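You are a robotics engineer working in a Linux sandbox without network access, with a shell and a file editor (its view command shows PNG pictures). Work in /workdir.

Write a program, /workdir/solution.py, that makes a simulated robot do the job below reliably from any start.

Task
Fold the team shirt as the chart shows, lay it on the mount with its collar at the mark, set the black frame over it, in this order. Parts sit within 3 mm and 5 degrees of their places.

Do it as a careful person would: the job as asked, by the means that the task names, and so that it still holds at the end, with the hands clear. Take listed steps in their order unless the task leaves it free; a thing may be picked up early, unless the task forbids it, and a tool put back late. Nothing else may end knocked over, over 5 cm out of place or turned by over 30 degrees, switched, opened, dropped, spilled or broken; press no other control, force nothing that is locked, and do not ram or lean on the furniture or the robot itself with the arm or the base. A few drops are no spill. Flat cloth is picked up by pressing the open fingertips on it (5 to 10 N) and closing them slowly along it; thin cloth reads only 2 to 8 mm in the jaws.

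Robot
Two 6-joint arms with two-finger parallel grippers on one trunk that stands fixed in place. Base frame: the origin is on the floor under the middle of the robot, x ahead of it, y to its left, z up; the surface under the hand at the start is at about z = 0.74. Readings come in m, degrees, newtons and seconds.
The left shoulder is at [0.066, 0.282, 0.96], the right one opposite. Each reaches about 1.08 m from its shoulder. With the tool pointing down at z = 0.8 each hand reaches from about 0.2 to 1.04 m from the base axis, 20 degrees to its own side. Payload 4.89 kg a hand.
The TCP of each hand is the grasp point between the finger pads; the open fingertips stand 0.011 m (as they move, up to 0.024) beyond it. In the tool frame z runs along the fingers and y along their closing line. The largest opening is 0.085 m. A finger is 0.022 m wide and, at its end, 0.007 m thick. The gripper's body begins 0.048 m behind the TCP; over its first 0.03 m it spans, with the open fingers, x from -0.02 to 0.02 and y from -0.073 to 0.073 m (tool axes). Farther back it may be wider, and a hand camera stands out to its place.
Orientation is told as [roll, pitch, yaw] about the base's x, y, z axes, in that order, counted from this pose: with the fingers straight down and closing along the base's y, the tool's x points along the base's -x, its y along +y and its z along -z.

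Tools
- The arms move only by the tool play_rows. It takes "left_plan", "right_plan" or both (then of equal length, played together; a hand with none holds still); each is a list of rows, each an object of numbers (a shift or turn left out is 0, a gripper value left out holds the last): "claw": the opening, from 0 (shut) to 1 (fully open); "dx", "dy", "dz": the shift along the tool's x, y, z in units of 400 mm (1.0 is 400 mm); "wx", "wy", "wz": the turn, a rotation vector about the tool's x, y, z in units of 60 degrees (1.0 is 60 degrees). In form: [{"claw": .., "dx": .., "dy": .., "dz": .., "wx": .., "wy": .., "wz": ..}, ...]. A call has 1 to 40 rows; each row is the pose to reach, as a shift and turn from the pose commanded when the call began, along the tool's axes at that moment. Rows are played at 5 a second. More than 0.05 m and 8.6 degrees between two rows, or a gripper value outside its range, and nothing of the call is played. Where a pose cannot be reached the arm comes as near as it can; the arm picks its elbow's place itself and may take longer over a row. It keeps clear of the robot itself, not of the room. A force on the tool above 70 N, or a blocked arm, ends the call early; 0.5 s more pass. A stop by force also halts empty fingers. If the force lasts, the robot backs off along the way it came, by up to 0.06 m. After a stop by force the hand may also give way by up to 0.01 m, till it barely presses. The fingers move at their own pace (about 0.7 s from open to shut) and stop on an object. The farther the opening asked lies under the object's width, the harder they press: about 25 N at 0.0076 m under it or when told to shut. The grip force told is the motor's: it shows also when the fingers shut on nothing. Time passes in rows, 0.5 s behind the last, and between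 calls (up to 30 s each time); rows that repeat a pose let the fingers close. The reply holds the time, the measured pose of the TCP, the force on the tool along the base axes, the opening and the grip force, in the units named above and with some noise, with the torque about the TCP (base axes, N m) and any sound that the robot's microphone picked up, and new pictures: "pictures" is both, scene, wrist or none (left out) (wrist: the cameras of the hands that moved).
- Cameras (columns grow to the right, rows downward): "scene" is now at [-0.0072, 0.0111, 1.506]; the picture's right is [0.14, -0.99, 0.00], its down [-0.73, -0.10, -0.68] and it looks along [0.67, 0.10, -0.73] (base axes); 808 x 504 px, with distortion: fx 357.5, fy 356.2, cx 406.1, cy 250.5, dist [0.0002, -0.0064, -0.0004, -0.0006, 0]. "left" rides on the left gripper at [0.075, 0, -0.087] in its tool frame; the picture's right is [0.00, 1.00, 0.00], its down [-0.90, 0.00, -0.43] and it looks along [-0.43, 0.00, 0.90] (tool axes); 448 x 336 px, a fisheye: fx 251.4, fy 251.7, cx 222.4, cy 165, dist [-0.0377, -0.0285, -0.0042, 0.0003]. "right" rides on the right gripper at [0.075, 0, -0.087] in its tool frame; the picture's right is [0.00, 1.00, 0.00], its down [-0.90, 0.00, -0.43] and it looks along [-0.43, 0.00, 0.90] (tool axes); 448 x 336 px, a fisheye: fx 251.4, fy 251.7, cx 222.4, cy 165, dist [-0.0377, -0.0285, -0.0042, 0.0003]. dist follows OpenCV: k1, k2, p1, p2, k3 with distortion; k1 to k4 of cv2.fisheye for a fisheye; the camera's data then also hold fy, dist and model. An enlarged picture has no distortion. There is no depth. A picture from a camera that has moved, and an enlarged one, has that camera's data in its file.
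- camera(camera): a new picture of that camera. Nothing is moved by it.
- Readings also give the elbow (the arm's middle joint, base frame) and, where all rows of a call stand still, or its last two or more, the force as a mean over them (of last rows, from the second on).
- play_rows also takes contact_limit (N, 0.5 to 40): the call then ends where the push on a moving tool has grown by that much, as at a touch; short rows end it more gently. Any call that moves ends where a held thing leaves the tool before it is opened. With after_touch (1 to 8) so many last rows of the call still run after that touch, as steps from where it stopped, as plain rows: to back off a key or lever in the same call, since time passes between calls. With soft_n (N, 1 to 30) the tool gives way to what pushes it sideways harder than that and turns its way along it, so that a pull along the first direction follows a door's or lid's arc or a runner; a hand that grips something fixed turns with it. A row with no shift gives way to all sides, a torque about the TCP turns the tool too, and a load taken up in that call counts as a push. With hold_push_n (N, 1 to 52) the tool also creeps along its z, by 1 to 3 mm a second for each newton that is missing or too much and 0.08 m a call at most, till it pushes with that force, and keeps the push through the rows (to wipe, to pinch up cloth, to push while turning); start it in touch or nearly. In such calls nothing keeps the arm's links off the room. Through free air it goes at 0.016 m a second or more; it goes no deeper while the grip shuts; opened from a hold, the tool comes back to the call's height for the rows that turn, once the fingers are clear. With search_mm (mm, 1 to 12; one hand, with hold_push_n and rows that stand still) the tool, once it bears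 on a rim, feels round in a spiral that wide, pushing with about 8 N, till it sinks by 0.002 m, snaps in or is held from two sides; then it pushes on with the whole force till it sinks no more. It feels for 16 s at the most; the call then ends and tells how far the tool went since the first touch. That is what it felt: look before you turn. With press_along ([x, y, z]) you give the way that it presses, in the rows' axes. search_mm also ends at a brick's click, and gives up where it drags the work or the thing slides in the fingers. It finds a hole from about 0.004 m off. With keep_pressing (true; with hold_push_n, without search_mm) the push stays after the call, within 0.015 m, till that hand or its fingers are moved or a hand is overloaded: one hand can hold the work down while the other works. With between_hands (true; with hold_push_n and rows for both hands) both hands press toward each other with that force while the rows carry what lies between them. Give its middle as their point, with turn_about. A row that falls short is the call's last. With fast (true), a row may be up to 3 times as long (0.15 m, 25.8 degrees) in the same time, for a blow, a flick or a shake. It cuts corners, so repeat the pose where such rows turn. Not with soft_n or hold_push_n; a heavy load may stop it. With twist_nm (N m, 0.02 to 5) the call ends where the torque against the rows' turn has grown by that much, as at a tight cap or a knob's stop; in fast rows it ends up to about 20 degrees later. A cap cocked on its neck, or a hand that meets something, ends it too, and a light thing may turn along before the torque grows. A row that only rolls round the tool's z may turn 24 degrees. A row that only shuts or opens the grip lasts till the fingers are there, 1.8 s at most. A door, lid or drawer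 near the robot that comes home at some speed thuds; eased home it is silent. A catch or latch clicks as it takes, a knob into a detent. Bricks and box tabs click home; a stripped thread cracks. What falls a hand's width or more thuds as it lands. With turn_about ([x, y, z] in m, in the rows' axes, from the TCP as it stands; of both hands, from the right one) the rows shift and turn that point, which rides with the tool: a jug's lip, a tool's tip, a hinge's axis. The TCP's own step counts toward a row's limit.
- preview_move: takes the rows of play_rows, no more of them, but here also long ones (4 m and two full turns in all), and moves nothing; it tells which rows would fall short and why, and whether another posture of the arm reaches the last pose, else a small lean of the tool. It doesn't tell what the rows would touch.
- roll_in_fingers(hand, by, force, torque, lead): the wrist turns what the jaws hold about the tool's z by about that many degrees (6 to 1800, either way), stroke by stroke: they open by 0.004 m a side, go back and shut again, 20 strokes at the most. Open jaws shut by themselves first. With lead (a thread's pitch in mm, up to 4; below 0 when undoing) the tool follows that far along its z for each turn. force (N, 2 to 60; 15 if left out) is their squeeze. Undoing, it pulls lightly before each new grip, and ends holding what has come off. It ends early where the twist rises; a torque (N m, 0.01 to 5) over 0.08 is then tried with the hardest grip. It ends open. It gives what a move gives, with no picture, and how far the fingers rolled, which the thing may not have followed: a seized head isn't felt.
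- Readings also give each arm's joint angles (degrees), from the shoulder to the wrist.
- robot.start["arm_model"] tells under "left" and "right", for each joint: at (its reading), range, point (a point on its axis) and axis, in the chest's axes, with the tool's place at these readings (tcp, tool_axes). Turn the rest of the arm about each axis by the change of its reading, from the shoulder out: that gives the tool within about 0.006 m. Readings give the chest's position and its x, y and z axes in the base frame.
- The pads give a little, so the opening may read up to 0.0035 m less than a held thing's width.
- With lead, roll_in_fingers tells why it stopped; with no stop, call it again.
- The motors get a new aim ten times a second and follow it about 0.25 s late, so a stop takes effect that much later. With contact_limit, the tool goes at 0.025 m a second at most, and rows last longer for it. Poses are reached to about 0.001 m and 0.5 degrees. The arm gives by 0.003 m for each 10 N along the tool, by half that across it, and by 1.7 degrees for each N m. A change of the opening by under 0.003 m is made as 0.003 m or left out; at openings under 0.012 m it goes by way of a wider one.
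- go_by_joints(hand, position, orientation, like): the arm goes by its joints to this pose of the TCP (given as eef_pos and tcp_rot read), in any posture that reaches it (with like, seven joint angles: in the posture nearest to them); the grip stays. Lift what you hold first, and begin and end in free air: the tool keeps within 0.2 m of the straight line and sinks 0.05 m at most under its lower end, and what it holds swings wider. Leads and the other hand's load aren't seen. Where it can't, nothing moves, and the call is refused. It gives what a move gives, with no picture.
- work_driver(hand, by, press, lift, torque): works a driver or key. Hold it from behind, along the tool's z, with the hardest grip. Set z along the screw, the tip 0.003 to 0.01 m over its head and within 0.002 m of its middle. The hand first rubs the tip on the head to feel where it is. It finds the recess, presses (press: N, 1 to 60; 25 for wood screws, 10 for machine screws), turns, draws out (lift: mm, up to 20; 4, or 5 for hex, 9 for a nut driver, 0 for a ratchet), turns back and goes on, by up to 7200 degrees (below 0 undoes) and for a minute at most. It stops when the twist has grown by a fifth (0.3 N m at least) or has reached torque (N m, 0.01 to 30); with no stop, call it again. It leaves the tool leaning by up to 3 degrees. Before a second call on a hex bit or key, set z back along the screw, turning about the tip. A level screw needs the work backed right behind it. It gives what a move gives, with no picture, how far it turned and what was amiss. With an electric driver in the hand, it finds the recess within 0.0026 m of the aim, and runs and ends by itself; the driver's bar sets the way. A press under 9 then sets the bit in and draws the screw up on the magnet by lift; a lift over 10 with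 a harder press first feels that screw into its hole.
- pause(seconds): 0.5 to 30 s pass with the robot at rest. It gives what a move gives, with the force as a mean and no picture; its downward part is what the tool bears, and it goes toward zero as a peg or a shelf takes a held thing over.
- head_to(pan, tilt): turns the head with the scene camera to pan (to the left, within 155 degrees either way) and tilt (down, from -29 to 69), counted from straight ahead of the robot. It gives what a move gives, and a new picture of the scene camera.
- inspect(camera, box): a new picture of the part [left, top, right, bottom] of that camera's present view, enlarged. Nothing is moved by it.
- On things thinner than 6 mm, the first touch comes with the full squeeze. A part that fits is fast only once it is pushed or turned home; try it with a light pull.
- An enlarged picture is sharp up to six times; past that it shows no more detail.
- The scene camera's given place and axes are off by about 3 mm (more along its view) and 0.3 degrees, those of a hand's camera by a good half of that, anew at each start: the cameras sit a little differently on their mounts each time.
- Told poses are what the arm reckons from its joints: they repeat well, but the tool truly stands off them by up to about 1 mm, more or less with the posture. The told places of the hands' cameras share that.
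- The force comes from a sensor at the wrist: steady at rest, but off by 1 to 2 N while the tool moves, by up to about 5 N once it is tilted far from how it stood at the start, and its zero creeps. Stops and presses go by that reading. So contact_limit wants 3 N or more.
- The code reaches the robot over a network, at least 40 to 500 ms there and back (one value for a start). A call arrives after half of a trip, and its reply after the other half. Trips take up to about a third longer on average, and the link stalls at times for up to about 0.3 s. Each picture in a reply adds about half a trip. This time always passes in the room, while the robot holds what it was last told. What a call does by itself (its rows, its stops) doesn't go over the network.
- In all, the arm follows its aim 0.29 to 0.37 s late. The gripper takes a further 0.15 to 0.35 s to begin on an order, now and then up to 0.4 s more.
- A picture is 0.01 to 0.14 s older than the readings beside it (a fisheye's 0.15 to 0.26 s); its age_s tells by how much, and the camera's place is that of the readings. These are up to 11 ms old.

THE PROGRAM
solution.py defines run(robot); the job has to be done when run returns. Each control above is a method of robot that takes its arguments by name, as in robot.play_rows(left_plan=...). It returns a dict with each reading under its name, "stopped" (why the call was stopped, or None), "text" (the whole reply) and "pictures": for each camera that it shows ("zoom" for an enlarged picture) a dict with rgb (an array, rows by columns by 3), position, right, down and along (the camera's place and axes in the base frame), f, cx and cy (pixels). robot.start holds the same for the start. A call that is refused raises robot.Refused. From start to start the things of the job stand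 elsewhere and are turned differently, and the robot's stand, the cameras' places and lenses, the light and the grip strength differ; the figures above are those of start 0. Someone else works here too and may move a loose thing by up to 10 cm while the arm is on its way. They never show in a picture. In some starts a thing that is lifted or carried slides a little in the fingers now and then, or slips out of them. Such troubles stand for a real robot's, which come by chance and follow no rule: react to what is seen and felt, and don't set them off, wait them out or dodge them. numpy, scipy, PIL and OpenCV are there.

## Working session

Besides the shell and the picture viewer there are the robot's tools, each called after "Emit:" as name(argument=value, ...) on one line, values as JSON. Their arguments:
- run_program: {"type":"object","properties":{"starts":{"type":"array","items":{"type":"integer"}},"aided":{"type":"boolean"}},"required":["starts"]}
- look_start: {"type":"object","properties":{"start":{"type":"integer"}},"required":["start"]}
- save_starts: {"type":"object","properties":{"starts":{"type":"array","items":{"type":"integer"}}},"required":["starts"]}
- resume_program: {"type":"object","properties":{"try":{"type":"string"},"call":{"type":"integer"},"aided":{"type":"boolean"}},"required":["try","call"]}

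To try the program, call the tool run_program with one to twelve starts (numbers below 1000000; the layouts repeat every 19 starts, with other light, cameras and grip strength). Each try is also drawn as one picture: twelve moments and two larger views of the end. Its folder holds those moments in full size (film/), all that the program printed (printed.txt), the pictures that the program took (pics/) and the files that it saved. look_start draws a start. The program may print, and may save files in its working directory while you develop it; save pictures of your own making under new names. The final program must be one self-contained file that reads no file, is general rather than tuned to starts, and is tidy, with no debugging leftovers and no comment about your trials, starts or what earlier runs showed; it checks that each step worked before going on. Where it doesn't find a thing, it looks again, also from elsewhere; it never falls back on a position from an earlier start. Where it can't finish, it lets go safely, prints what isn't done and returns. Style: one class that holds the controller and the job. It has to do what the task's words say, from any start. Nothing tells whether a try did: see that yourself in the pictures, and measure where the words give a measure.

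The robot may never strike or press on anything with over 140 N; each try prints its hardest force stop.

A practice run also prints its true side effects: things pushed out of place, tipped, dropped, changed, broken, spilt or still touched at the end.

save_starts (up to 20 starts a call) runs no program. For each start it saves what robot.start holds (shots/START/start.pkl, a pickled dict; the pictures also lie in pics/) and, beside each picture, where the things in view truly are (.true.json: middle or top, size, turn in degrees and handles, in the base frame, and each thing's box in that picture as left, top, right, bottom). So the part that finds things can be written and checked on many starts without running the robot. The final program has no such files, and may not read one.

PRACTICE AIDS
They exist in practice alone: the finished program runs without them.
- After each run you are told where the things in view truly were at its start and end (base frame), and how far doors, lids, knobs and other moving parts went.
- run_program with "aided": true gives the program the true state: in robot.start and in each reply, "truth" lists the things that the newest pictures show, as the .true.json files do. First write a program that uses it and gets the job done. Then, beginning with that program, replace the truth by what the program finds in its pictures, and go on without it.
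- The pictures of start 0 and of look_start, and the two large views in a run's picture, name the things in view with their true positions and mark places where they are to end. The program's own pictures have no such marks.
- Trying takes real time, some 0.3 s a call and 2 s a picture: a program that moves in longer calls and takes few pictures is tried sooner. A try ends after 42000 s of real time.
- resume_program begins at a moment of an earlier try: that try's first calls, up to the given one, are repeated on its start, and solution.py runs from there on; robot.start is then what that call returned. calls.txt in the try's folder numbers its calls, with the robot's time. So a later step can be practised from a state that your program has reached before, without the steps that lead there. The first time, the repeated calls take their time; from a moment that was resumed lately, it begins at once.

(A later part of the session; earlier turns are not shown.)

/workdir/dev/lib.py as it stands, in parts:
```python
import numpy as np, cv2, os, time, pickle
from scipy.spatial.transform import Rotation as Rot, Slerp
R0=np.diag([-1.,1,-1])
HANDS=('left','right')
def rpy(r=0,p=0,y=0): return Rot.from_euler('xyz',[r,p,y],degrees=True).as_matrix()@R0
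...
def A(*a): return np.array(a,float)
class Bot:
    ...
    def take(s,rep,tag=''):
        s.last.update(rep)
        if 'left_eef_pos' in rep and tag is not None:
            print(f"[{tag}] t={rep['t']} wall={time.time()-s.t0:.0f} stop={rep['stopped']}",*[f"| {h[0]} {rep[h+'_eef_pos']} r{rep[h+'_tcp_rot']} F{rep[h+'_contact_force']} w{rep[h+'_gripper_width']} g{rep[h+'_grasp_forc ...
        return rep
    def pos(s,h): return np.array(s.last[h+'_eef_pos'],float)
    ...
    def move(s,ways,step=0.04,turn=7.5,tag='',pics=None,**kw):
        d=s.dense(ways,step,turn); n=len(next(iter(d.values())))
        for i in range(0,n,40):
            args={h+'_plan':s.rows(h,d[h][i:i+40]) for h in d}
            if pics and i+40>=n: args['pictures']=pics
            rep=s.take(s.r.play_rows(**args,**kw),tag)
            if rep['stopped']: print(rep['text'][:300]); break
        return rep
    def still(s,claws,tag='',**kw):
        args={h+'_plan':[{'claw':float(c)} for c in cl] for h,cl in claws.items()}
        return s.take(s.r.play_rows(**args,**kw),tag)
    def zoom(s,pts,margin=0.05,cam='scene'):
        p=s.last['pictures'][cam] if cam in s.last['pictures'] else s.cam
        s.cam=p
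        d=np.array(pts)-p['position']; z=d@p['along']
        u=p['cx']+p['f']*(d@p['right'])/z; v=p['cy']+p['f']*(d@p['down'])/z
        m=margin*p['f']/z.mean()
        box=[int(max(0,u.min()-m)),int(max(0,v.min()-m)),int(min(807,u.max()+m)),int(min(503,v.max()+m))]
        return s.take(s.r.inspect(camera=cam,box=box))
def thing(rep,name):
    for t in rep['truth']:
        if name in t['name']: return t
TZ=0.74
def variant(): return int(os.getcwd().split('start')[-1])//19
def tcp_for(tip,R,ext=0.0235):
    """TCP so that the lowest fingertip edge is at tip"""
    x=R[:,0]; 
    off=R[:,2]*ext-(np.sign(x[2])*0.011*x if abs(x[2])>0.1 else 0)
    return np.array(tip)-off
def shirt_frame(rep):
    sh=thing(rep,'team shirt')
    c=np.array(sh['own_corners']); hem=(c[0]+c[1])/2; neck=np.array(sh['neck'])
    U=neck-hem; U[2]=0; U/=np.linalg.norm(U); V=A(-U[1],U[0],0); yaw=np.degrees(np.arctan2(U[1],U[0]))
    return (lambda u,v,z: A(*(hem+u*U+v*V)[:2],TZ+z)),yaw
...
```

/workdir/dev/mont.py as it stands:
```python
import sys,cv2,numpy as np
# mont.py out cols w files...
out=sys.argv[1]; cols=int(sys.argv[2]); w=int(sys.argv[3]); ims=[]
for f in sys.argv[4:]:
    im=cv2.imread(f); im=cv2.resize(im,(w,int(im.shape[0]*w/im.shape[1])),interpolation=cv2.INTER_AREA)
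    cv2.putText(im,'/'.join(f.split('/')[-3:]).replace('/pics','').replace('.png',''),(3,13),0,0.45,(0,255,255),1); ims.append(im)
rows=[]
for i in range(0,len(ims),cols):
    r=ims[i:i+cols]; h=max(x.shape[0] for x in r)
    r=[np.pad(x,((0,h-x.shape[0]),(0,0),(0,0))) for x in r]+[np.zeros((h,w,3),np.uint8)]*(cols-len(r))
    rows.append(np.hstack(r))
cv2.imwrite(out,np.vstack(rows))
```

```bash
cd /workdir/runs
for s in 0 209; do grep -E "glass|wall\]|shut" 005_start$s/printed.txt | cut -c1-20,40-330 | sed 's/| r.*//' ; done; ls 005_start19/pics | grep png | tr '\n' ' '; python3 ../dev/mont.py /tmp/m.png 3 500 005_start19/pics/012_zoom.png 005_start57/pics/012_zoom.png 005_start95/pics/012_zoom.png 005_start19/pics/004_right.png 005_start57/pics/004_right.png 005_start95/pics/005_right.png
```

```text
[glass] t=9.7 wall=1ow 5 (left hand): the force on the tool changed by as much as was asked; the commanded pose now lies on the row's line, as far along as the tool got | l [0.6626, 0.4683, 0.8277] r[0.2, 0.1, -71.7] F[0.1, 0.9, 0.6] w0.0 g15.0 
[wall] t=13.6 wall=1ow 4 (left hand): the force on the tool changed by as much as was asked; the commanded pose now lies on the row's line, as far along as the tool got | l [0.6279, 0.4564, 0.8438] r[-0.2, 0.0, -72.1] F[-0.6, 0.3, 0.1] w0.0 g20.3 
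[shut] t=18.1 wall=26277, 0.4571, 0.8294] r[0.2, 0.1, -72.0] F[-0.1, 0.3, 0.8] w0.0132 g24.5 
[glass] t=8.5 wall=1ow 5 (left hand): the force on the tool changed by as much as was asked; the commanded pose now lies on the row's line, as far along as the tool got | l [0.7725, 0.4011, 0.8273] r[0.0, 0.1, 17.9] F[-0.1, -0.4, 1.7] w0.0 g23.9 
[wall] t=12.4 wall=1ow 4 (left hand): the force on the tool changed by as much as was asked; the commanded pose now lies on the row's line, as far along as the tool got | l [0.7854, 0.3608, 0.8433] r[0.0, 0.1, 17.9] F[0.5, -0.4, 0.8] w0.0 g25.5 
[shut] t=16.5 wall=2785, 0.361, 0.8289] r[0.1, -0.3, 18.3] F[0.4, 1.2, 0.7] w0.0128 g33.9 
000_left.png 000_right.png 000_scene.png 001_scene.png 003_left.png 003_right.png 005_left.png 005_right.png 006_left.png 006_right.png 008_left.png 008_right.png 008_scene.png 009_left.png 009_right.png 009_scene.png 010_zoom.png 012_left.png 012_right.png 012_scene.png 013_left.png 013_right.png 013_scene.png 014_zoom.png [ WARN:0@0.006] global loadsave.cpp:275 findDecoder imread_('005_start19/pics/012_zoom.png'): can't open/read file: check file path/integrity
Traceback (most recent call last):
  File "/workdir/runs/../dev/mont.py", line 5, in <module>
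    im=cv2.imread(f); im=cv2.resize(im,(w,int(im.shape[0]*w/im.shape[1])),interpolation=cv2.INTER_AREA)
                                              ^^^^^^^^
AttributeError: 'NoneType' object has no attribute 'shape'
```

View /tmp/m.png

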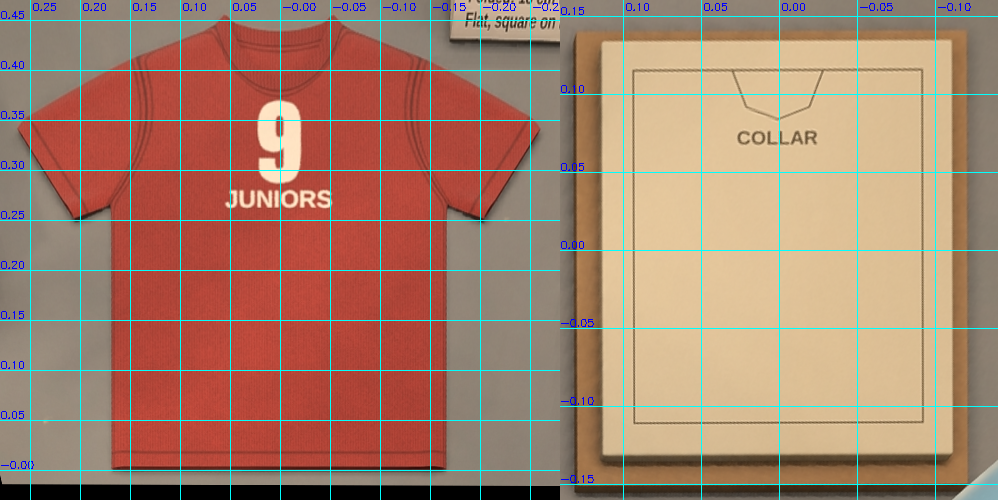

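```bash
cd /workdir/runs; python3 ../dev/mont.py /tmp/m.png 3 448 005_start19/pics/014_zoom.png 005_start57/pics/014_zoom.png 005_start95/pics/014_zoom.png 005_start19/pics/006_right.png 005_start57/pics/006_right.png 005_start95/pics/006_right.png 005_start114/pics/008_scene.png 005_start152/pics/008_scene.png 005_start152/pics/006_right.png
```

```text
[ WARN:0@0.047] global loadsave.cpp:275 findDecoder imread_('005_start95/pics/014_zoom.png'): can't open/read file: check file path/integrity
Traceback (most recent call last):
  File "/workdir/runs/../dev/mont.py", line 5, in <module>
    im=cv2.imread(f); im=cv2.resize(im,(w,int(im.shape[0]*w/im.shape[1])),interpolation=cv2.INTER_AREA)
                                              ^^^^^^^^
AttributeError: 'NoneType' object has no attribute 'shape'
```

View /tmp/m.png

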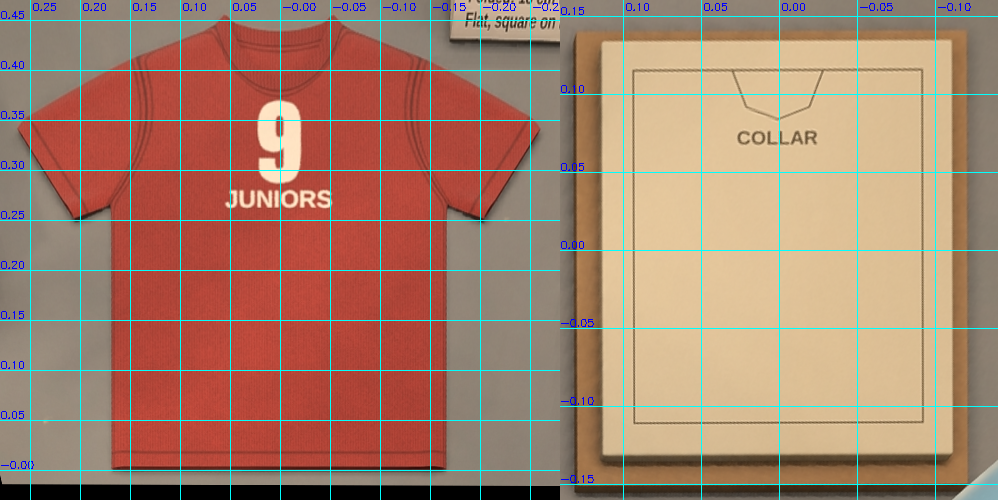

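```bash
cd /workdir; cat > dev/mont.py <<'EOF'
import sys,cv2,glob,os,numpy as np
# mont.py cols w RUN:START:kind:index[:l,t,r,b] ...   -> /tmp/m.png
out='/tmp/m.png'
if os.path.exists(out): os.remove(out)
cols=int(sys.argv[1]); w=int(sys.argv[2]); ims=[]
for f in sys.argv[3:]:
    crop=None; lab=f
    if ':' in f:
        p=f.split(':'); d=glob.glob(f'/workdir/runs/{int(p[0]):03d}_*{"start"}{p[1]}')[0]
        fs=sorted(glob.glob(f'{d}/pics/*_{p[2]}.png')) or sorted(glob.glob(f'{d}/*{p[2]}*.png')) or sorted(glob.glob(f'{d}/*{p[2]}*.jpg'))
        try: f=fs[int(p[3])]
        except IndexError: print('missing',f); ims.append(np.zeros((10,w,3),np.uint8)); continue
        lab=p[1]+' '+os.path.basename(f)[:-4]
        if len(p)>4: crop=[int(x) for x in p[4].split(',')]
    im=cv2.imread(f)
    if crop: im=im[crop[1]:crop[3],crop[0]:crop[2]]
    im=cv2.resize(im,(w,int(im.shape[0]*w/im.shape[1])),interpolation=cv2.INTER_AREA if w<im.shape[1] else cv2.INTER_CUBIC)
    cv2.putText(im,lab[-40:],(3,13),0,0.45,(0,255,255),1); ims.append(im)
rows=[]
for i in range(0,len(ims),cols):
    r=ims[i:i+cols]; h=max(x.shape[0] for x in r)
    r=[np.pad(x,((0,h-x.shape[0]),(0,0),(0,0))) for x in r]+[np.zeros((h,w,3),np.uint8)]*(cols-len(r))
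    rows.append(np.hstack(r))
cv2.imwrite(out,np.vstack(rows))
EOF
python3 dev/mont.py 3 448 5:19:zoom:-1 5:57:zoom:-1 5:95:zoom:-1 5:19:right:3 5:57:right:3 5:95:right:3 5:114:scene:2:230,0,580,260 5:152:scene:2:230,0,580,260 5:152:right:3
```

```text
(no output)
```

View /tmp/m.png

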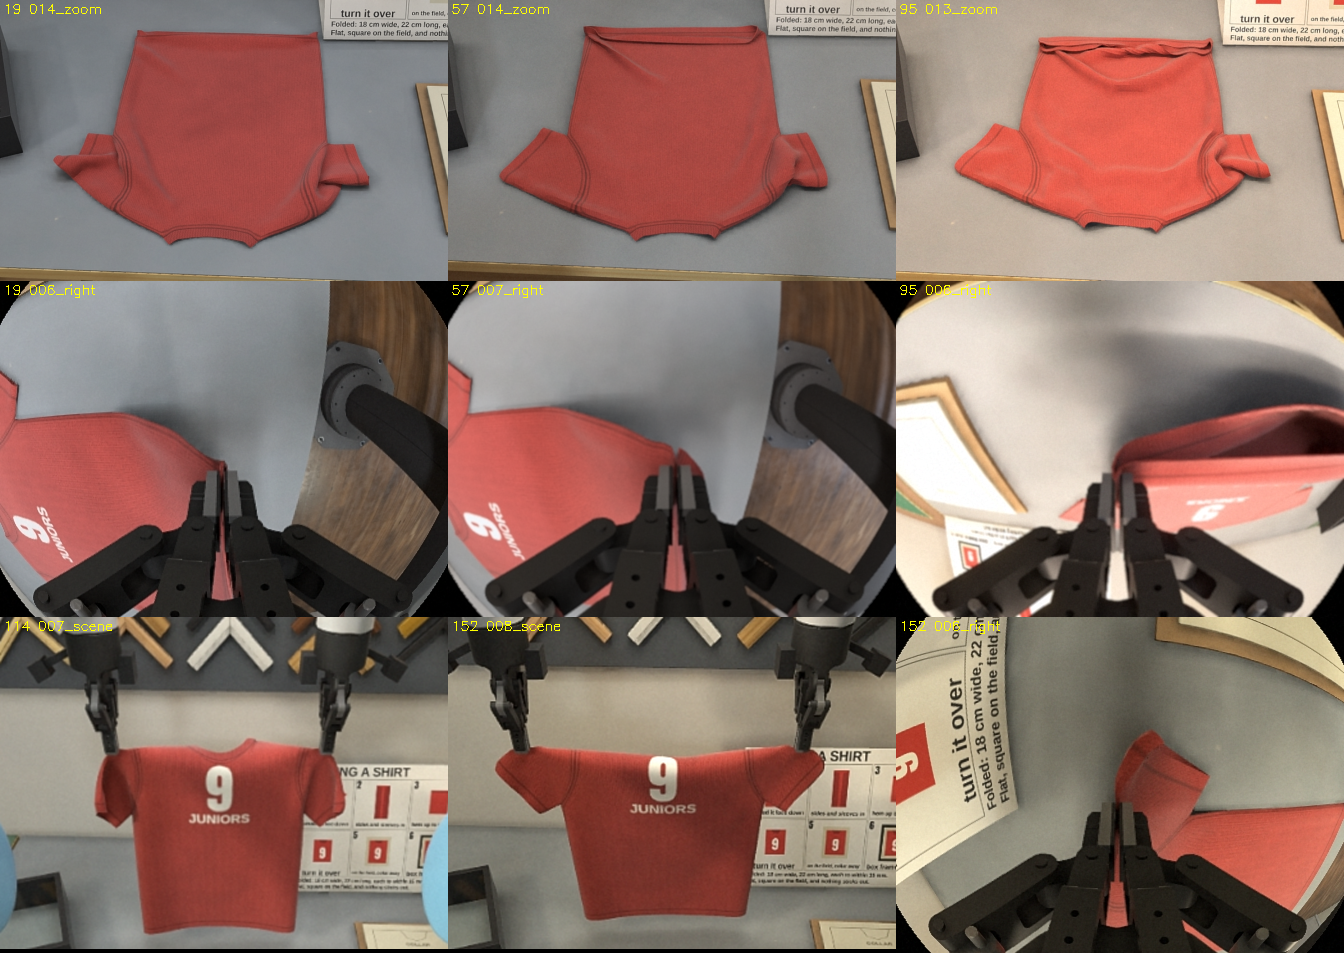

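```bash
cd /workdir
python3 - <<'EOF'
s=open('dev/lib.py').read()
s=s.replace("import numpy as np, cv2, os, time, pickle","import numpy as np, cv2, os, time, pickle\ndef print(*a):\n    with open('log.txt','a') as f: f.write(' '.join(str(x) for x in a)+'\\n')")
s=s.replace("stop={rep['stopped']}","stop={str(rep['stopped'])[:40]}")
s=s.replace("            if rep['stopped']: print(rep['text'][:300]); break","""            if rep['stopped']: break
            short=max(np.linalg.norm(s.pos(h)-d[h][min(n,i+40)-1][0]) for h in d)
            if short>0.01: print('SHORT',round(short,3),[k for k in rep if len(k)>25]); break""")
s+='''
def stretch(h,p,R):
    sg=1 if h=='left' else -1
    W=np.array(p)-0.242*R[:,2]-A(0.06,sg*0.42,0.96); D=np.hypot(W[0],W[1])
    phi=np.arctan2(W[1],W[0])+sg*np.arcsin(0.134/D); r=A(np.cos(phi),np.sin(phi),0); l=A(-r[1],r[0],0)
    n=np.cross(R[:,2],l); n/=np.linalg.norm(n)
    E=W-0.1*n
    return np.hypot(E@r,E[2])
def lean(h,tip,R,axis,lim=0.79):
    """least tilt about axis that reaches tip"""
    for t in range(0,62,2):
        for s_ in (1,-1):
            Q=Rot.from_rotvec(np.radians(t*s_)*np.array(axis)).as_matrix()@R
            if stretch(h,tcp_for(tip,Q),Q)<lim: return Q
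    print('no reach',h,tip); return R
def press(b,tg,c,force):
    b.move({h:[(tcp_for(p+A(0,0,.08),R),R,c),(tcp_for(p+A(0,0,.012 if c<.6 else 0.002),R),R,c)] for h,(p,R) in tg.items()},tag='above')
    R=next(iter(tg.values()))[1]; pa=[float(x) for x in R.T@A(0,0,-1)]
    b.still({h:[c]*6 for h in tg},hold_push_n=force,press_along=pa,tag='press')
def pinch1(b,tg,op,n=2,force=7):
    c=op/0.085
    b.move({h:[(tcp_for(p+A(0,0,.08),R),R,c),(tcp_for(p+A(0,0,.010),R),R,c)] for h,(p,R) in tg.items()},tag='above')
    pas={h:np.round(R.T@A(0,0,-1),2) for h,(p,R) in tg.items()}
    groups=[list(tg)] if all(np.allclose(v,next(iter(pas.values())),atol=.1) for v in pas.values()) else [[h] for h in tg]
    for g in groups:
        b.still({h:[c]*5+np.linspace(c,0,n+1)[1:].tolist() for h in g},hold_push_n=force,press_along=[float(x) for x in pas[g[0]]],tag='pinch')
def park(b):
    b.move({h:[(b.pos(h)+A(-.02,0,.1),None,None),(A(.5,(1 if h=='left' else -1)*.40,1.05),rpy(0,0,0),None)] for h in HANDS},tag='park',step=.048,turn=8.4)
'''
open('dev/lib.py','w').write(s)
EOF
cat > dev/e3.py <<'EOF'
sg={'left':1,'right':-1}
def run(robot):
    b=Bot(robot); k=variant()
    P,yaw=shirt_frame(robot.start)
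    b.take(robot.head_to(pan=0,tilt=45))
    box=[P(-.03,.25,0),P(-.03,-.25,0),P(.45,.25,0),P(.45,-.25,0)]
    Ru={h:rpy(0,0,yaw-sg[h]*90) for h in HANDS}; Rv=rpy(0,0,yaw); Y=A(0,1,0)
    def go(d,**kw): return b.move({h:[(tcp_for(p,R),R,None) for p,R in w] for h,w in d.items()},**kw)
    def done(): park(b); print(thing(b.zoom(box),'team shirt'))
    if k==0:
        press(b,{'right':(P(.23,0,0),rpy(0,0,-80))},1,6); p=b.pos('right')
        for a in (-35,10,100):
            b.move({'right':[(p,rpy(0,0,a),None)]},turn=5,hold_push_n=5); b.zoom(box)
        return done()
    if k==1:
        C=P(.23,0,0)
        def pt(h,a): return C+sg[h]*.17*A(-np.sin(np.radians(a)),np.cos(np.radians(a)),0)
        press(b,{h:(pt(h,-40),rpy(0,0,50 if h=='right' else 50)) for h in HANDS},1,6); z={h:b.pos(h)[2] for h in HANDS}
        for a0 in (-40,0):
            b.move({h:[(A(*pt(h,a)[:2],z[h]),rpy(0,0,90+a),None) for a in range(a0+5,a0+41,5)] for h in HANDS},hold_push_n=5); b.zoom(box)
        return done()
    if k==2:
        press(b,{h:(P(.1,sg[h]*.11,0),Rv) for h in HANDS},1,6); p={h:b.pos(h) for h in HANDS}
        for d in ((.06,0,0),(-.08,0,0),(-.08,.04,0),(0,0,0)):
            b.move({h:[(p[h]+A(*d),None,None)] for h in HANDS},step=.015,hold_push_n=5); b.zoom(box)
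        return done()
    if k==3:
        m=thing(robot.start,'shirt mount'); c=np.array(m['centre']); c[2]=TZ; R=rpy(0,0,0); h='right'
        for d in ((0,0),(0,.125),(0,.17)):
            q=c+A(*d,0)
            go({h:[(q+A(0,0,.04),R)]}); b.still({h:[0,0]}); b.move({h:[(tcp_for(q-A(0,0,.005),R),R,0)]},contact_limit=3,step=.01,tag='touch'); b.take(robot.pause(seconds=.5)); go({h:[(q+A(0,0,.04),R)]})
        go({h:[(q+A(0,0,.003),R)]}); go({h:[(c+A(0,.10,.003),R)]},contact_limit=25,step=.01,tag='push'); go({h:[(q+A(0,0,.003),R),(q+A(0,0,.1),R)]},pics='both')
        print(thing(b.last,'shirt mount')); return
    if k in (4,5):   # sideways flip
        uf,vf=(.385,.175) if k==4 else (.325,.238)
        Rf=rpy(0,0,yaw-55) if k==4 else rpy(0,0,yaw+32)
        pinch1(b,{'left':(P(uf-(.005 if k==4 else 0),vf,0),Rf),'right':(P(.025,.155,0),Rv)},.028,n=1 if k==5 else 2)
        dv=vf-.155
        def way(path):
            L=[(P(uf+du,v+s*dv*np.cos(a),z+dv*np.sin(a)),lean('left',P(uf+du,v+dv*np.cos(a),z+dv*np.sin(a)),Rv,Y)) for du,v,z,a,s in path]
            return {'left':L,'right':[(P(.025+du,v,z),Rv) for du,v,z,a,s in path]}
        go(way([(0,.14,.08,.8,1),(-.05,.05,.25,1.57,1),(-.1,.05,.42,1.57,1)]),pics='both')
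        go(way([(-.1,.25,.42,1.57,1),(-.05,.2,.36,1.57,1),(-.03,.02,.18,2.2,1),(-.03,-.13,.03,3,1),(-.03,-.14,.012,3.1,1)]),pics='both')
        b.zoom(box); b.still({h:[.3] for h in HANDS}); return done()
    if k in (6,7):   # shoulder flip
        u,v=(.386,.17) if k==6 else (.372,.195)
        pinch1(b,{h:(P(u,sg[h]*v,0),Ru[h]) for h in HANDS},.028,n=1 if k==7 else 2)
        def way(path): return {h:[(P(a,sg[h]*v,z),lean(h,P(a,sg[h]*v,z),Ru[h],Y)) for a,z in path] for h in HANDS}
        go(way([(u-.03,.08),(.2,.28),(.25,u+.04)]),pics='both')
        go(way([(.42,u+.04),(.42,u+.02),(.38,u-.05),(.2,.18),(.05,.04),(.035,.012)]))
        b.zoom(box); b.still({h:[.3] for h in HANDS}); return done()
    v=.145
    pinch1(b,{h:(P(.011,sg[h]*v,0),Ru[h]) for h in HANDS},.028,n=1 if k%2 else 2)
    def way(path): return {h:[(P(a,sg[h]*v,z),lean(h,P(a,sg[h]*v,z),Ru[h],Y,.80)) for a,z in path] for h in HANDS}
    if k==8: go(way([(.03,.08),(.2,.32),(.2,.48),(-.1,.48),(-.1,.2),(.15,.06),(.41,.03),(.42,.012)]))
    if k==9: go(way([(.02,.04),(-.24,.06),(-.26,.2),(-.24,.25),(-.1,.2),(.1,.08),(.41,.03),(.42,.012)]))
    if k==10: go(way([(.02,.04),(-.2,.06),(-.2,.2),(0,.3),(.2,.38),(.3,.4),(.2,.44),(-.08,.46),(-.02,.42),(.41,.03),(.42,.012)]))
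    if k==11: go(way([(.02,.04),(-.27,.1),(-.25,.35),(-.15,.44),(-.05,.42),(.41,.03),(.42,.012)]))
    b.still({h:[.3] for h in HANDS}); done()
    hz={8:.004,9:.003,10:.005,11:.0035}[k]
    for ux in (.09,.13):
        go({h:[(P(ux,sg[h]*.10,.06),Ru[h])] for h in HANDS}); b.still({h:[.25] for h in HANDS})
        go({h:[(P(ux,sg[h]*.10,hz),Ru[h]),(P(ux+.04,sg[h]*.28,hz),Ru[h]),(P(ux+.04,sg[h]*.28,.12),Ru[h])] for h in HANDS},step=.015,tag='wipe')
        b.zoom(box)
    done()
EOF
cat dev/lib.py dev/e3.py > solution.py; python3 -c "
import solution as s, numpy as np
print(s.stretch('right',[0.9315,-0.1181,0.8127],s.rpy()),s.stretch('right',[0.7863,-0.1581,1.2003],s.rpy()),s.stretch('left',[0.9315,0.1181,0.8127],s.rpy(0,-30,0)))"
```

```text
0.8180239427330308 0.8177338160385033 0.7107880244022824
```

Emit:
run_program(starts=[0,19,38,57,76,95,114,133,152,171,190,209], aided=true)

```text
start 0: the program crashed; ended at 10 s after 4 calls; force stops 0; side effects: team shirt is still touched; picture: runs/006_start0/film.png
truly, at the start (base frame, m): red team shirt middle [0.732, 0.012, 0.742], its own corners (two of the hem, then the upper outer ends) [[0.499, 0.178, 0.742], [0.5, -0.155, 0.742], [0.847, -0.24, 0.743], [0.845, 0.265, 0.743]], the middle of its top edge [0.934, 0.013, 0.742], 100% lying open; black box frame middle [0.742, 0.494, 0.78], turned -162.0 degrees; shirt mount middle [0.656, -0.415, 0.748], turned -93.0 degrees
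truly, at the end (base frame, m): red team shirt middle [0.732, 0.008, 0.745], its own corners (two of the hem, then the upper outer ends) [[0.486, 0.098, 0.742], [0.574, -0.2, 0.742], [0.862, -0.193, 0.743], [0.795, 0.257, 0.743]], the middle of its top edge [0.908, 0.06, 0.758], 88% lying open; black box frame middle [0.742, 0.494, 0.78], turned -162.0 degrees; shirt mount middle [0.656, -0.415, 0.748], turned -93.0 degrees
Traceback (most recent call last):
  File "solution.py", line 129, in run
    b.move({'right':[(p,rpy(0,0,a),None)]},turn=5,hold_push_n=5); b.zoom(box)
                                                                  ~~~~~~^^^^^
  File "solution.py", line 60, in zoom
    p=s.last['pictures'][cam] if cam in s.last['pictures'] else s.cam
                                                                ^^^^^
AttributeError: 'Bot' object has no attribute 'cam'

start 19: the program crashed; ended at 10 s after 4 calls; force stops 0; side effects: team shirt is still touched; picture: runs/006_start19/film.png
truly, at the start (base frame, m): red team shirt middle [0.732, 0.012, 0.742], its own corners (two of the hem, then the upper outer ends) [[0.499, 0.178, 0.742], [0.5, -0.155, 0.742], [0.847, -0.24, 0.743], [0.845, 0.265, 0.743]], the middle of its top edge [0.934, 0.013, 0.742], 100% lying open; black box frame middle [0.742, 0.494, 0.78], turned -162.0 degrees; shirt mount middle [0.656, -0.415, 0.748], turned -93.0 degrees
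truly, at the end (base frame, m): red team shirt middle [0.731, 0.013, 0.742], its own corners (two of the hem, then the upper outer ends) [[0.447, -0.006, 0.742], [0.66, -0.262, 0.742], [0.975, -0.11, 0.741], [0.659, 0.28, 0.742]], the middle of its top edge [0.886, 0.141, 0.742], 100% lying open; black box frame middle [0.742, 0.494, 0.78], turned -162.0 degrees; shirt mount middle [0.656, -0.415, 0.748], turned -93.0 degrees; shirt chart middle [1.016, -0.369, 0.873], turned -91.0 degrees
Traceback (most recent call last):
  File "solution.py", line 136, in run
    b.move({h:[(A(*pt(h,a)[:2],z[h]),rpy(0,0,90+a),None) for a in range(a0+5,a0+41,5)] for h in HANDS},hold_push_n=5); b.zoom(box)
                                                                                                                       ~~~~~~^^^^^
  File "solution.py", line 60, in zoom
    p=s.last['pictures'][cam] if cam in s.last['pictures'] else s.cam
                                                                ^^^^^
AttributeError: 'Bot' object has no attribute 'cam'

start 38: the program crashed; ended at 9 s after 4 calls; force stops 0; side effects: team shirt is still touched; picture: runs/006_start38/film.png
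truly, at the start (base frame, m): red team shirt middle [0.732, 0.012, 0.742], its own corners (two of the hem, then the upper outer ends) [[0.499, 0.178, 0.742], [0.5, -0.155, 0.742], [0.847, -0.24, 0.743], [0.845, 0.265, 0.743]], the middle of its top edge [0.934, 0.013, 0.742], 100% lying open; black box frame middle [0.742, 0.494, 0.78], turned -162.0 degrees; shirt mount middle [0.656, -0.415, 0.748], turned -93.0 degrees
truly, at the end (base frame, m): red team shirt middle [0.755, 0.012, 0.743], its own corners (two of the hem, then the upper outer ends) [[0.559, 0.178, 0.742], [0.56, -0.155, 0.743], [0.851, -0.238, 0.742], [0.846, 0.265, 0.742]], the middle of its top edge [0.938, 0.014, 0.742], 94% lying open; black box frame middle [0.742, 0.494, 0.78], turned -162.0 degrees; shirt mount middle [0.656, -0.415, 0.748], turned -93.0 degrees; shirt chart middle [1.016, -0.369, 0.873], turned -91.0 degrees
Traceback (most recent call last):
  File "solution.py", line 141, in run
    b.move({h:[(p[h]+A(*d),None,None)] for h in HANDS},step=.015,hold_push_n=5); b.zoom(box)
                                                                                 ~~~~~~^^^^^
  File "solution.py", line 60, in zoom
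    p=s.last['pictures'][cam] if cam in s.last['pictures'] else s.cam
                                                                ^^^^^
AttributeError: 'Bot' object has no attribute 'cam'

start 57: the program ran to its end; ended at 33 s after 19 calls; force stops 0; side effects: none; picture: runs/006_start57/film.png
truly, at the start (base frame, m): red team shirt middle [0.732, 0.012, 0.742], its own corners (two of the hem, then the upper outer ends) [[0.499, 0.178, 0.742], [0.5, -0.155, 0.742], [0.847, -0.24, 0.743], [0.845, 0.265, 0.743]], the middle of its top edge [0.934, 0.013, 0.742], 100% lying open; black box frame middle [0.742, 0.494, 0.78], turned -162.0 degrees; shirt mount middle [0.656, -0.415, 0.748], turned -93.0 degrees
truly, at the end (base frame, m): red team shirt middle [0.732, 0.012, 0.742], its own corners (two of the hem, then the upper outer ends) [[0.499, 0.178, 0.742], [0.5, -0.155, 0.742], [0.847, -0.24, 0.743], [0.845, 0.265, 0.743]], the middle of its top edge [0.934, 0.013, 0.742], 100% lying open; black box frame middle [0.742, 0.494, 0.78], turned -162.0 degrees; shirt mount middle [0.656, -0.446, 0.748], turned -92.0 degrees; shirt chart middle [1.016, -0.369, 0.873], turned -91.0 degrees

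start 76: the program ran to its end; ended at 24 s after 9 calls; force stops 0; side effects: none; picture: runs/006_start76/film.png
truly, at the start (base frame, m): red team shirt middle [0.732, 0.012, 0.742], its own corners (two of the hem, then the upper outer ends) [[0.499, 0.178, 0.742], [0.5, -0.155, 0.742], [0.847, -0.24, 0.743], [0.845, 0.265, 0.743]], the middle of its top edge [0.934, 0.013, 0.742], 100% lying open; black box frame middle [0.742, 0.494, 0.78], turned -162.0 degrees; shirt mount middle [0.656, -0.415, 0.748], turned -93.0 degrees; shirt chart middle [1.016, -0.369, 0.873], turned -91.0 degrees
truly, at the end (base frame, m): red team shirt middle [0.543, 0.167, 0.738], its own corners (two of the hem, then the upper outer ends) [[0.423, 0.178, 0.622], [0.492, 0.139, 0.581], [0.618, 0.127, 0.741], [0.661, 0.235, 0.741]], the middle of its top edge [0.693, 0.141, 0.752], 20% lying open; black box frame middle [0.742, 0.494, 0.78], turned -162.0 degrees

start 95: the program ran to its end; ended at 17 s after 9 calls; force stops 0; side effects: none; picture: runs/006_start95/film.png
truly, at the start (base frame, m): red team shirt middle [0.732, 0.012, 0.742], its own corners (two of the hem, then the upper outer ends) [[0.499, 0.178, 0.742], [0.5, -0.155, 0.742], [0.847, -0.24, 0.743], [0.845, 0.265, 0.743]], the middle of its top edge [0.934, 0.013, 0.742], 100% lying open; black box frame middle [0.742, 0.494, 0.78], turned -162.0 degrees; shirt mount middle [0.656, -0.415, 0.748], turned -93.0 degrees
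truly, at the end (base frame, m): red team shirt middle [0.606, 0.249, 0.751], its own corners (two of the hem, then the upper outer ends) [[0.419, 0.283, 0.718], [0.483, 0.272, 0.657], [0.69, 0.235, 0.741], [0.7, 0.182, 0.741]], the middle of its top edge [0.769, 0.285, 0.749], 28% lying open; black box frame middle [0.742, 0.494, 0.78], turned -162.0 degrees

start 114: the program crashed; ended at 17 s after 5 calls; force stops 0; side effects: team shirt is still touched; picture: runs/006_start114/film.png
truly, at the start (base frame, m): red team shirt middle [0.732, 0.012, 0.742], its own corners (two of the hem, then the upper outer ends) [[0.499, 0.178, 0.742], [0.5, -0.155, 0.742], [0.847, -0.24, 0.743], [0.845, 0.265, 0.743]], the middle of its top edge [0.934, 0.013, 0.742], 100% lying open; black box frame middle [0.742, 0.494, 0.78], turned -162.0 degrees; shirt mount middle [0.656, -0.415, 0.748], turned -93.0 degrees
truly, at the end (base frame, m): red team shirt middle [0.677, 0.011, 0.746], its own corners (two of the hem, then the upper outer ends) [[0.898, 0.177, 0.742], [0.899, -0.152, 0.748], [0.579, -0.186, 0.741], [0.583, 0.222, 0.741]], the middle of its top edge [0.569, 0.008, 0.766], 90% lying open; black box frame middle [0.742, 0.494, 0.78], turned -162.0 degrees; shirt mount middle [0.656, -0.415, 0.748], turned -93.0 degrees
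Traceback (most recent call last):
  File "solution.py", line 167, in run
    b.zoom(box); b.still({h:[.3] for h in HANDS}); return done()
    ~~~~~~^^^^^
  File "solution.py", line 60, in zoom
    p=s.last['pictures'][cam] if cam in s.last['pictures'] else s.cam
                                                                ^^^^^
AttributeError: 'Bot' object has no attribute 'cam'

start 133: the program crashed; ended at 18 s after 5 calls; force stops 0; side effects: team shirt is still touched; picture: runs/006_start133/film.png
truly, at the start (base frame, m): red team shirt middle [0.732, 0.012, 0.742], its own corners (two of the hem, then the upper outer ends) [[0.499, 0.178, 0.742], [0.5, -0.155, 0.742], [0.847, -0.24, 0.743], [0.845, 0.265, 0.743]], the middle of its top edge [0.934, 0.013, 0.742], 100% lying open; black box frame middle [0.742, 0.494, 0.78], turned -162.0 degrees; shirt mount middle [0.656, -0.415, 0.748], turned -93.0 degrees
truly, at the end (base frame, m): red team shirt middle [0.666, 0.012, 0.745], its own corners (two of the hem, then the upper outer ends) [[0.887, 0.175, 0.742], [0.887, -0.151, 0.744], [0.55, -0.237, 0.746], [0.55, 0.26, 0.748]], the middle of its top edge [0.588, 0.01, 0.748], 88% lying open; black box frame middle [0.742, 0.494, 0.78], turned -162.0 degrees; shirt mount middle [0.656, -0.415, 0.748], turned -93.0 degrees
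Traceback (most recent call last):
  File "solution.py", line 167, in run
    b.zoom(box); b.still({h:[.3] for h in HANDS}); return done()
    ~~~~~~^^^^^
  File "solution.py", line 60, in zoom
    p=s.last['pictures'][cam] if cam in s.last['pictures'] else s.cam
                                                                ^^^^^
AttributeError: 'Bot' object has no attribute 'cam'

start 152: the program crashed; ended at 29 s after 7 calls; force stops 0; side effects: none; picture: runs/006_start152/film.png
truly, at the start (base frame, m): red team shirt middle [0.732, 0.012, 0.742], its own corners (two of the hem, then the upper outer ends) [[0.499, 0.178, 0.742], [0.5, -0.155, 0.742], [0.847, -0.24, 0.743], [0.845, 0.265, 0.743]], the middle of its top edge [0.934, 0.013, 0.742], 100% lying open; black box frame middle [0.742, 0.494, 0.78], turned -162.0 degrees; shirt mount middle [0.656, -0.415, 0.748], turned -93.0 degrees
truly, at the end (base frame, m): red team shirt middle [0.643, -0.116, 0.749], its own corners (two of the hem, then the upper outer ends) [[0.814, -0.238, 0.753], [0.574, -0.328, 0.764], [0.494, -0.156, 0.763], [0.696, 0.074, 0.765]], the middle of its top edge [0.534, 0.014, 0.742], 70% lying open; black box frame middle [0.742, 0.494, 0.78], turned -162.0 degrees; shirt mount middle [0.656, -0.415, 0.748], turned -93.0 degrees
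Traceback (most recent call last):
  File "solution.py", line 175, in run
    b.still({h:[.3] for h in HANDS}); done()
                                      ~~~~^^
  File "solution.py", line 125, in done
    def done(): park(b); print(thing(b.zoom(box),'team shirt'))
                                     ~~~~~~^^^^^
  File "solution.py", line 60, in zoom
    p=s.last['pictures'][cam] if cam in s.last['pictures'] else s.cam
                                                                ^^^^^
AttributeError: 'Bot' object has no attribute 'cam'

start 171: the program crashed; ended at 22 s after 6 calls; force stops 0; side effects: none; picture: runs/006_start171/film.png
truly, at the start (base frame, m): red team shirt middle [0.732, 0.012, 0.742], its own corners (two of the hem, then the upper outer ends) [[0.499, 0.178, 0.742], [0.5, -0.155, 0.742], [0.847, -0.24, 0.743], [0.845, 0.265, 0.743]], the middle of its top edge [0.934, 0.013, 0.742], 100% lying open; black box frame middle [0.742, 0.494, 0.78], turned -162.0 degrees; shirt mount middle [0.656, -0.415, 0.748], turned -93.0 degrees; shirt chart middle [1.016, -0.369, 0.873], turned -91.0 degrees
truly, at the end (base frame, m): red team shirt middle [0.704, 0.005, 0.744], its own corners (two of the hem, then the upper outer ends) [[0.922, 0.166, 0.757], [0.922, -0.141, 0.756], [0.577, -0.166, 0.759], [0.565, 0.128, 0.75]], the middle of its top edge [0.504, 0.003, 0.742], 93% lying open; black box frame middle [0.742, 0.494, 0.78], turned -162.0 degrees; shirt mount middle [0.656, -0.415, 0.748], turned -93.0 degrees
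Traceback (most recent call last):
  File "solution.py", line 175, in run
    b.still({h:[.3] for h in HANDS}); done()
                                      ~~~~^^
  File "solution.py", line 125, in done
    def done(): park(b); print(thing(b.zoom(box),'team shirt'))
                                     ~~~~~~^^^^^
  File "solution.py", line 60, in zoom
    p=s.last['pictures'][cam] if cam in s.last['pictures'] else s.cam
                                                                ^^^^^
AttributeError: 'Bot' object has no attribute 'cam'

start 190: the program crashed; ended at 25 s after 7 calls; force stops 0; side effects: none; picture: runs/006_start190/film.png
truly, at the start (base frame, m): red team shirt middle [0.732, 0.012, 0.742], its own corners (two of the hem, then the upper outer ends) [[0.499, 0.178, 0.742], [0.5, -0.155, 0.742], [0.847, -0.24, 0.743], [0.845, 0.265, 0.743]], the middle of its top edge [0.934, 0.013, 0.742], 100% lying open; black box frame middle [0.742, 0.494, 0.78], turned -162.0 degrees; shirt mount middle [0.656, -0.415, 0.748], turned -93.0 degrees
truly, at the end (base frame, m): red team shirt middle [0.713, 0.015, 0.744], its own corners (two of the hem, then the upper outer ends) [[0.933, 0.17, 0.758], [0.934, -0.14, 0.757], [0.604, -0.172, 0.741], [0.619, 0.236, 0.741]], the middle of its top edge [0.511, 0.015, 0.744], 98% lying open; black box frame middle [0.742, 0.494, 0.78], turned -162.0 degrees; shirt mount middle [0.656, -0.415, 0.748], turned -93.0 degrees
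Traceback (most recent call last):
  File "solution.py", line 175, in run
    b.still({h:[.3] for h in HANDS}); done()
                                      ~~~~^^
  File "solution.py", line 125, in done
    def done(): park(b); print(thing(b.zoom(box),'team shirt'))
                                     ~~~~~~^^^^^
  File "solution.py", line 60, in zoom
    p=s.last['pictures'][cam] if cam in s.last['pictures'] else s.cam
                                                                ^^^^^
AttributeError: 'Bot' object has no attribute 'cam'

start 209: the program crashed; ended at 23 s after 6 calls; force stops 0; side effects: none; picture: runs/006_start209/film.png
truly, at the start (base frame, m): red team shirt middle [0.732, 0.012, 0.742], its own corners (two of the hem, then the upper outer ends) [[0.499, 0.178, 0.742], [0.5, -0.155, 0.742], [0.847, -0.24, 0.743], [0.845, 0.265, 0.743]], the middle of its top edge [0.934, 0.013, 0.742], 100% lying open; black box frame middle [0.742, 0.494, 0.78], turned -162.0 degrees; shirt mount middle [0.656, -0.415, 0.748], turned -93.0 degrees
truly, at the end (base frame, m): red team shirt middle [0.707, 0.008, 0.744], its own corners (two of the hem, then the upper outer ends) [[0.921, 0.17, 0.759], [0.921, -0.143, 0.758], [0.572, -0.171, 0.761], [0.572, 0.187, 0.758]], the middle of its top edge [0.504, 0.006, 0.742], 94% lying open; black box frame middle [0.742, 0.494, 0.78], turned -162.0 degrees; shirt mount middle [0.656, -0.415, 0.748], turned -93.0 degrees
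Traceback (most recent call last):
  File "solution.py", line 175, in run
    b.still({h:[.3] for h in HANDS}); done()
                                      ~~~~^^
  File "solution.py", line 125, in done
    def done(): park(b); print(thing(b.zoom(box),'team shirt'))
                                     ~~~~~~^^^^^
  File "solution.py", line 60, in zoom
    p=s.last['pictures'][cam] if cam in s.last['pictures'] else s.cam
                                                                ^^^^^
AttributeError: 'Bot' object has no attribute 'cam'
```

```bash
cd /workdir
sed -i "s/p=s.last\['pictures'\]\[cam\] if cam in s.last\['pictures'\] else s.cam/p=s.cam/; s/        s.last.update(rep)/        s.last.update(rep)\n        if 'scene' in rep.get('pictures',{}): s.cam=rep['pictures']['scene']/" dev/lib.py
python3 - <<'EOF'
import cv2,numpy as np
ims=[]
for s in (0,19,38,114,133,152,171,190,209):
    im=cv2.imread(f'runs/006_start{s}/film.png')[600:1000,0:640][100:330,170:480]
    im=cv2.resize(im,None,fx=1.45,fy=1.45,interpolation=cv2.INTER_CUBIC); cv2.putText(im,str(s),(3,15),0,.6,(0,255,255),2); ims.append(im)
cv2.imwrite('/tmp/m.png',np.vstack([np.hstack(ims[i:i+3]) for i in (0,3,6)]))
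EOF
for s in 76 95 114 133 152 171 190 209; do echo $s; grep -vE "^\[(above|)\] t=[0-5]\." runs/006_start$s/log.txt | sed -E 's/ r\[[^]]*\] F\[[^]]*\]//g; s/wall=//' | cut -c1-170 | head -4; done; cat runs/006_start57/log.txt | grep -A1 -E "touch|push" | sed -E 's/\| l.*\| r//' | cut -c1-170
```

```text
76
[pinch] t=12.8 187 stop=None | l [0.8783, 0.1875, 0.766] w0.0048 g3.6 | r [0.5244, 0.1665, 0.7662] w0.0044 g4.0
[] t=18.1 313 stop=None | l [0.7894, 0.0609, 1.2016] w0.0024 g27.2 | r [0.4239, 0.0608, 1.1797] w0.0044 g3.7
[] t=19.8 340 stop=None | l [0.7865, 0.1616, 1.2029] w0.0024 g26.8 | r [0.4239, 0.1487, 1.1817] w0.0044 g4.4
SHORT 0.529 ['right hand out of reach, approached as far as the arm can', "left joints allow a turn about the tool's z of", "right joints allow a turn about the tool's z 
95
[pinch] t=8.5 89 stop=None | l [0.8245, 0.2501, 0.7661] w0.004 g30.7 | r [0.5249, 0.1662, 0.7664] w0.0036 g30.7
[] t=12.8 264 stop=None | l [0.7291, 0.0635, 1.265] w0.004 g30.9 | r [0.4242, 0.0629, 1.1806] w0.0033 g30.6
[] t=14.7 332 stop=None | l [0.7226, 0.2439, 1.2669] w0.004 g30.3 | r [0.4241, 0.2515, 1.1834] w0.0033 g30.6
SHORT 0.669 ['left hand out of reach, approached as far as the arm can', 'right hand out of reach, approached as far as the arm can', "left joints allow a turn about the 
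114
[pinch] t=8.3 64 stop=None | l [0.8846, 0.1828, 0.7659] w0.0029 g25.4 | r [0.8863, -0.1568, 0.7663] w0.0029 g25.6
[] t=11.9 140 stop=None | l [0.7492, 0.1832, 1.1848] w0.0029 g26.1 | r [0.7493, -0.1586, 1.1857] w0.0029 g25.2
[] t=17.0 240 stop=None | l [0.5359, 0.1807, 0.7752] w0.0029 g25.0 | r [0.5361, -0.1575, 0.7749] w0.0029 g25.3
133
[pinch] t=8.8 75 stop=None | l [0.8709, 0.2078, 0.767] w0.0025 g37.5 | r [0.8727, -0.1818, 0.7666] w0.0025 g32.1
[] t=12.4 161 stop=None | l [0.7469, 0.2074, 1.1721] w0.0025 g36.9 | r [0.7512, -0.1842, 1.1718] w0.0025 g31.5
[] t=17.9 269 stop=None | l [0.5349, 0.2077, 0.7748] w0.0025 g36.9 | r [0.535, -0.1843, 0.7749] w0.0025 g31.3
152
[pinch] t=13.4 193 stop=None | l [0.5104, 0.1565, 0.7663] w0.0023 g26.9 | r [0.5115, -0.1329, 0.7662] w0.0029 g4.2
[] t=22.2 361 stop=None | l [0.7601, 0.1582, 0.8078] w0.0023 g26.9 | r [0.7609, -0.134, 0.8067] w0.0021 g3.0
[] t=24.1 379 stop=None | l [0.9187, 0.1585, 0.7758] w0.0023 g26.4 | r [0.9198, -0.1318, 0.7761] w0.0023 g3.0
[] t=25.5 388 stop=None | l [0.9187, 0.1586, 0.7752] w0.0255 g0.2 | r [0.9198, -0.1317, 0.7761] w0.0252 g0.0
171
[pinch] t=8.3 55 stop=None | l [0.511, 0.1558, 0.7659] w0.0023 g23.3 | r [0.5126, -0.1328, 0.766] w0.0028 g23.6
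[] t=15.8 220 stop=None | l [0.9173, 0.1597, 0.7701] w0.0023 g24.2 | r [0.9177, -0.1312, 0.7708] w0.0028 g23.9
[] t=17.6 263 stop=None | l [0.9175, 0.1597, 0.7703] w0.0253 g0.0 | r [0.9177, -0.1314, 0.7706] w0.0255 g0.1
[park] t=21.7 285 stop=None | l [0.4998, 0.4006, 1.0488] w0.0253 g0.0 | r [0.4995, -0.3994, 1.0487] w0.0255 g0.0
190
[pinch] t=7.9 70 stop=None | l [0.5106, 0.1561, 0.7661] w0.0025 g31.0 | r [0.512, -0.1335, 0.766] w0.0025 g31.8
[] t=16.5 251 stop=None | l [0.5097, 0.1575, 1.1551] w0.0025 g30.9 | r [0.5084, -0.1323, 1.1552] w0.0025 g31.9
[] t=20.2 330 stop=None | l [0.919, 0.159, 0.7748] w0.0025 g31.1 | r [0.9185, -0.1309, 0.7733] w0.0025 g31.2
[] t=21.6 350 stop=None | l [0.9188, 0.1589, 0.7746] w0.0253 g0.0 | r [0.9185, -0.131, 0.7729] w0.0253 g0.0
209
[pinch] t=7.6 55 stop=None | l [0.5109, 0.1559, 0.7656] w0.0023 g33.4 | r [0.5128, -0.1329, 0.7661] w0.0023 g34.2
[] t=16.4 255 stop=None | l [0.9174, 0.1577, 0.7696] w0.0023 g33.3 | r [0.918, -0.135, 0.7709] w0.0023 g33.7
[] t=18.0 287 stop=None | l [0.9176, 0.1578, 0.7682] w0.0252 g0.0 | r [0.9179, -0.1352, 0.7707] w0.0256 g0.0
[park] t=22.6 309 stop=None | l [0.5019, 0.401, 1.0515] w0.0252 g0.1 | r [0.4992, -0.3986, 1.05] w0.0256 g0.0
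[touch] t=8.0 wall=6 stop=stopped in row 4 (right hand): the force  [0.656, -0.4151, 0.7799] r[0.0, 0.0, 0.0] F[-0.4, -0.1, -0.5] w0.0 g27.8
[] t=9.3 wall=9 stop=None  [0.6561, -0.4152, 0.7799] r[0.0, 0.0, 0.0] F[0.0, -0.2, -0.8] w0.0 g29.9
--
[touch] t=15.7 wall=14 stop=stopped in row 5 (right hand): the force  [0.6562, -0.2897, 0.7719] r[0.0, 0.0, 0.0] F[-0.2, 0.0, 0.4] w0.0 g30.0
[] t=16.9 wall=16 stop=None  [0.6562, -0.2897, 0.772] r[0.0, 0.0, 0.0] F[-0.5, -0.1, -0.3] w0.0 g29.7
--
[touch] t=23.3 wall=22 stop=stopped in row 5 (right hand): the force  [0.656, -0.2447, 0.7641] r[0.0, 0.0, 0.0] F[0.3, 0.0, 0.1] w0.0 g29.9
[] t=24.7 wall=23 stop=None  [0.656, -0.2447, 0.7641] r[0.0, 0.0, 0.0] F[0.1, 0.0, -0.1] w0.0 g29.8
--
[push] t=30.4 wall=29 stop=None  [0.655, -0.3141, 0.7664] r[0.3, 0.1, -0.1] F[-0.2, 4.9, 0.0] w0.0 g30.2
[] t=32.3 wall=31 stop=None  [0.6567, -0.2459, 0.8634] r[-0.3, 0.0, 0.0] F[-0.4, 0.1, -0.8] w0.0 g29.6
```

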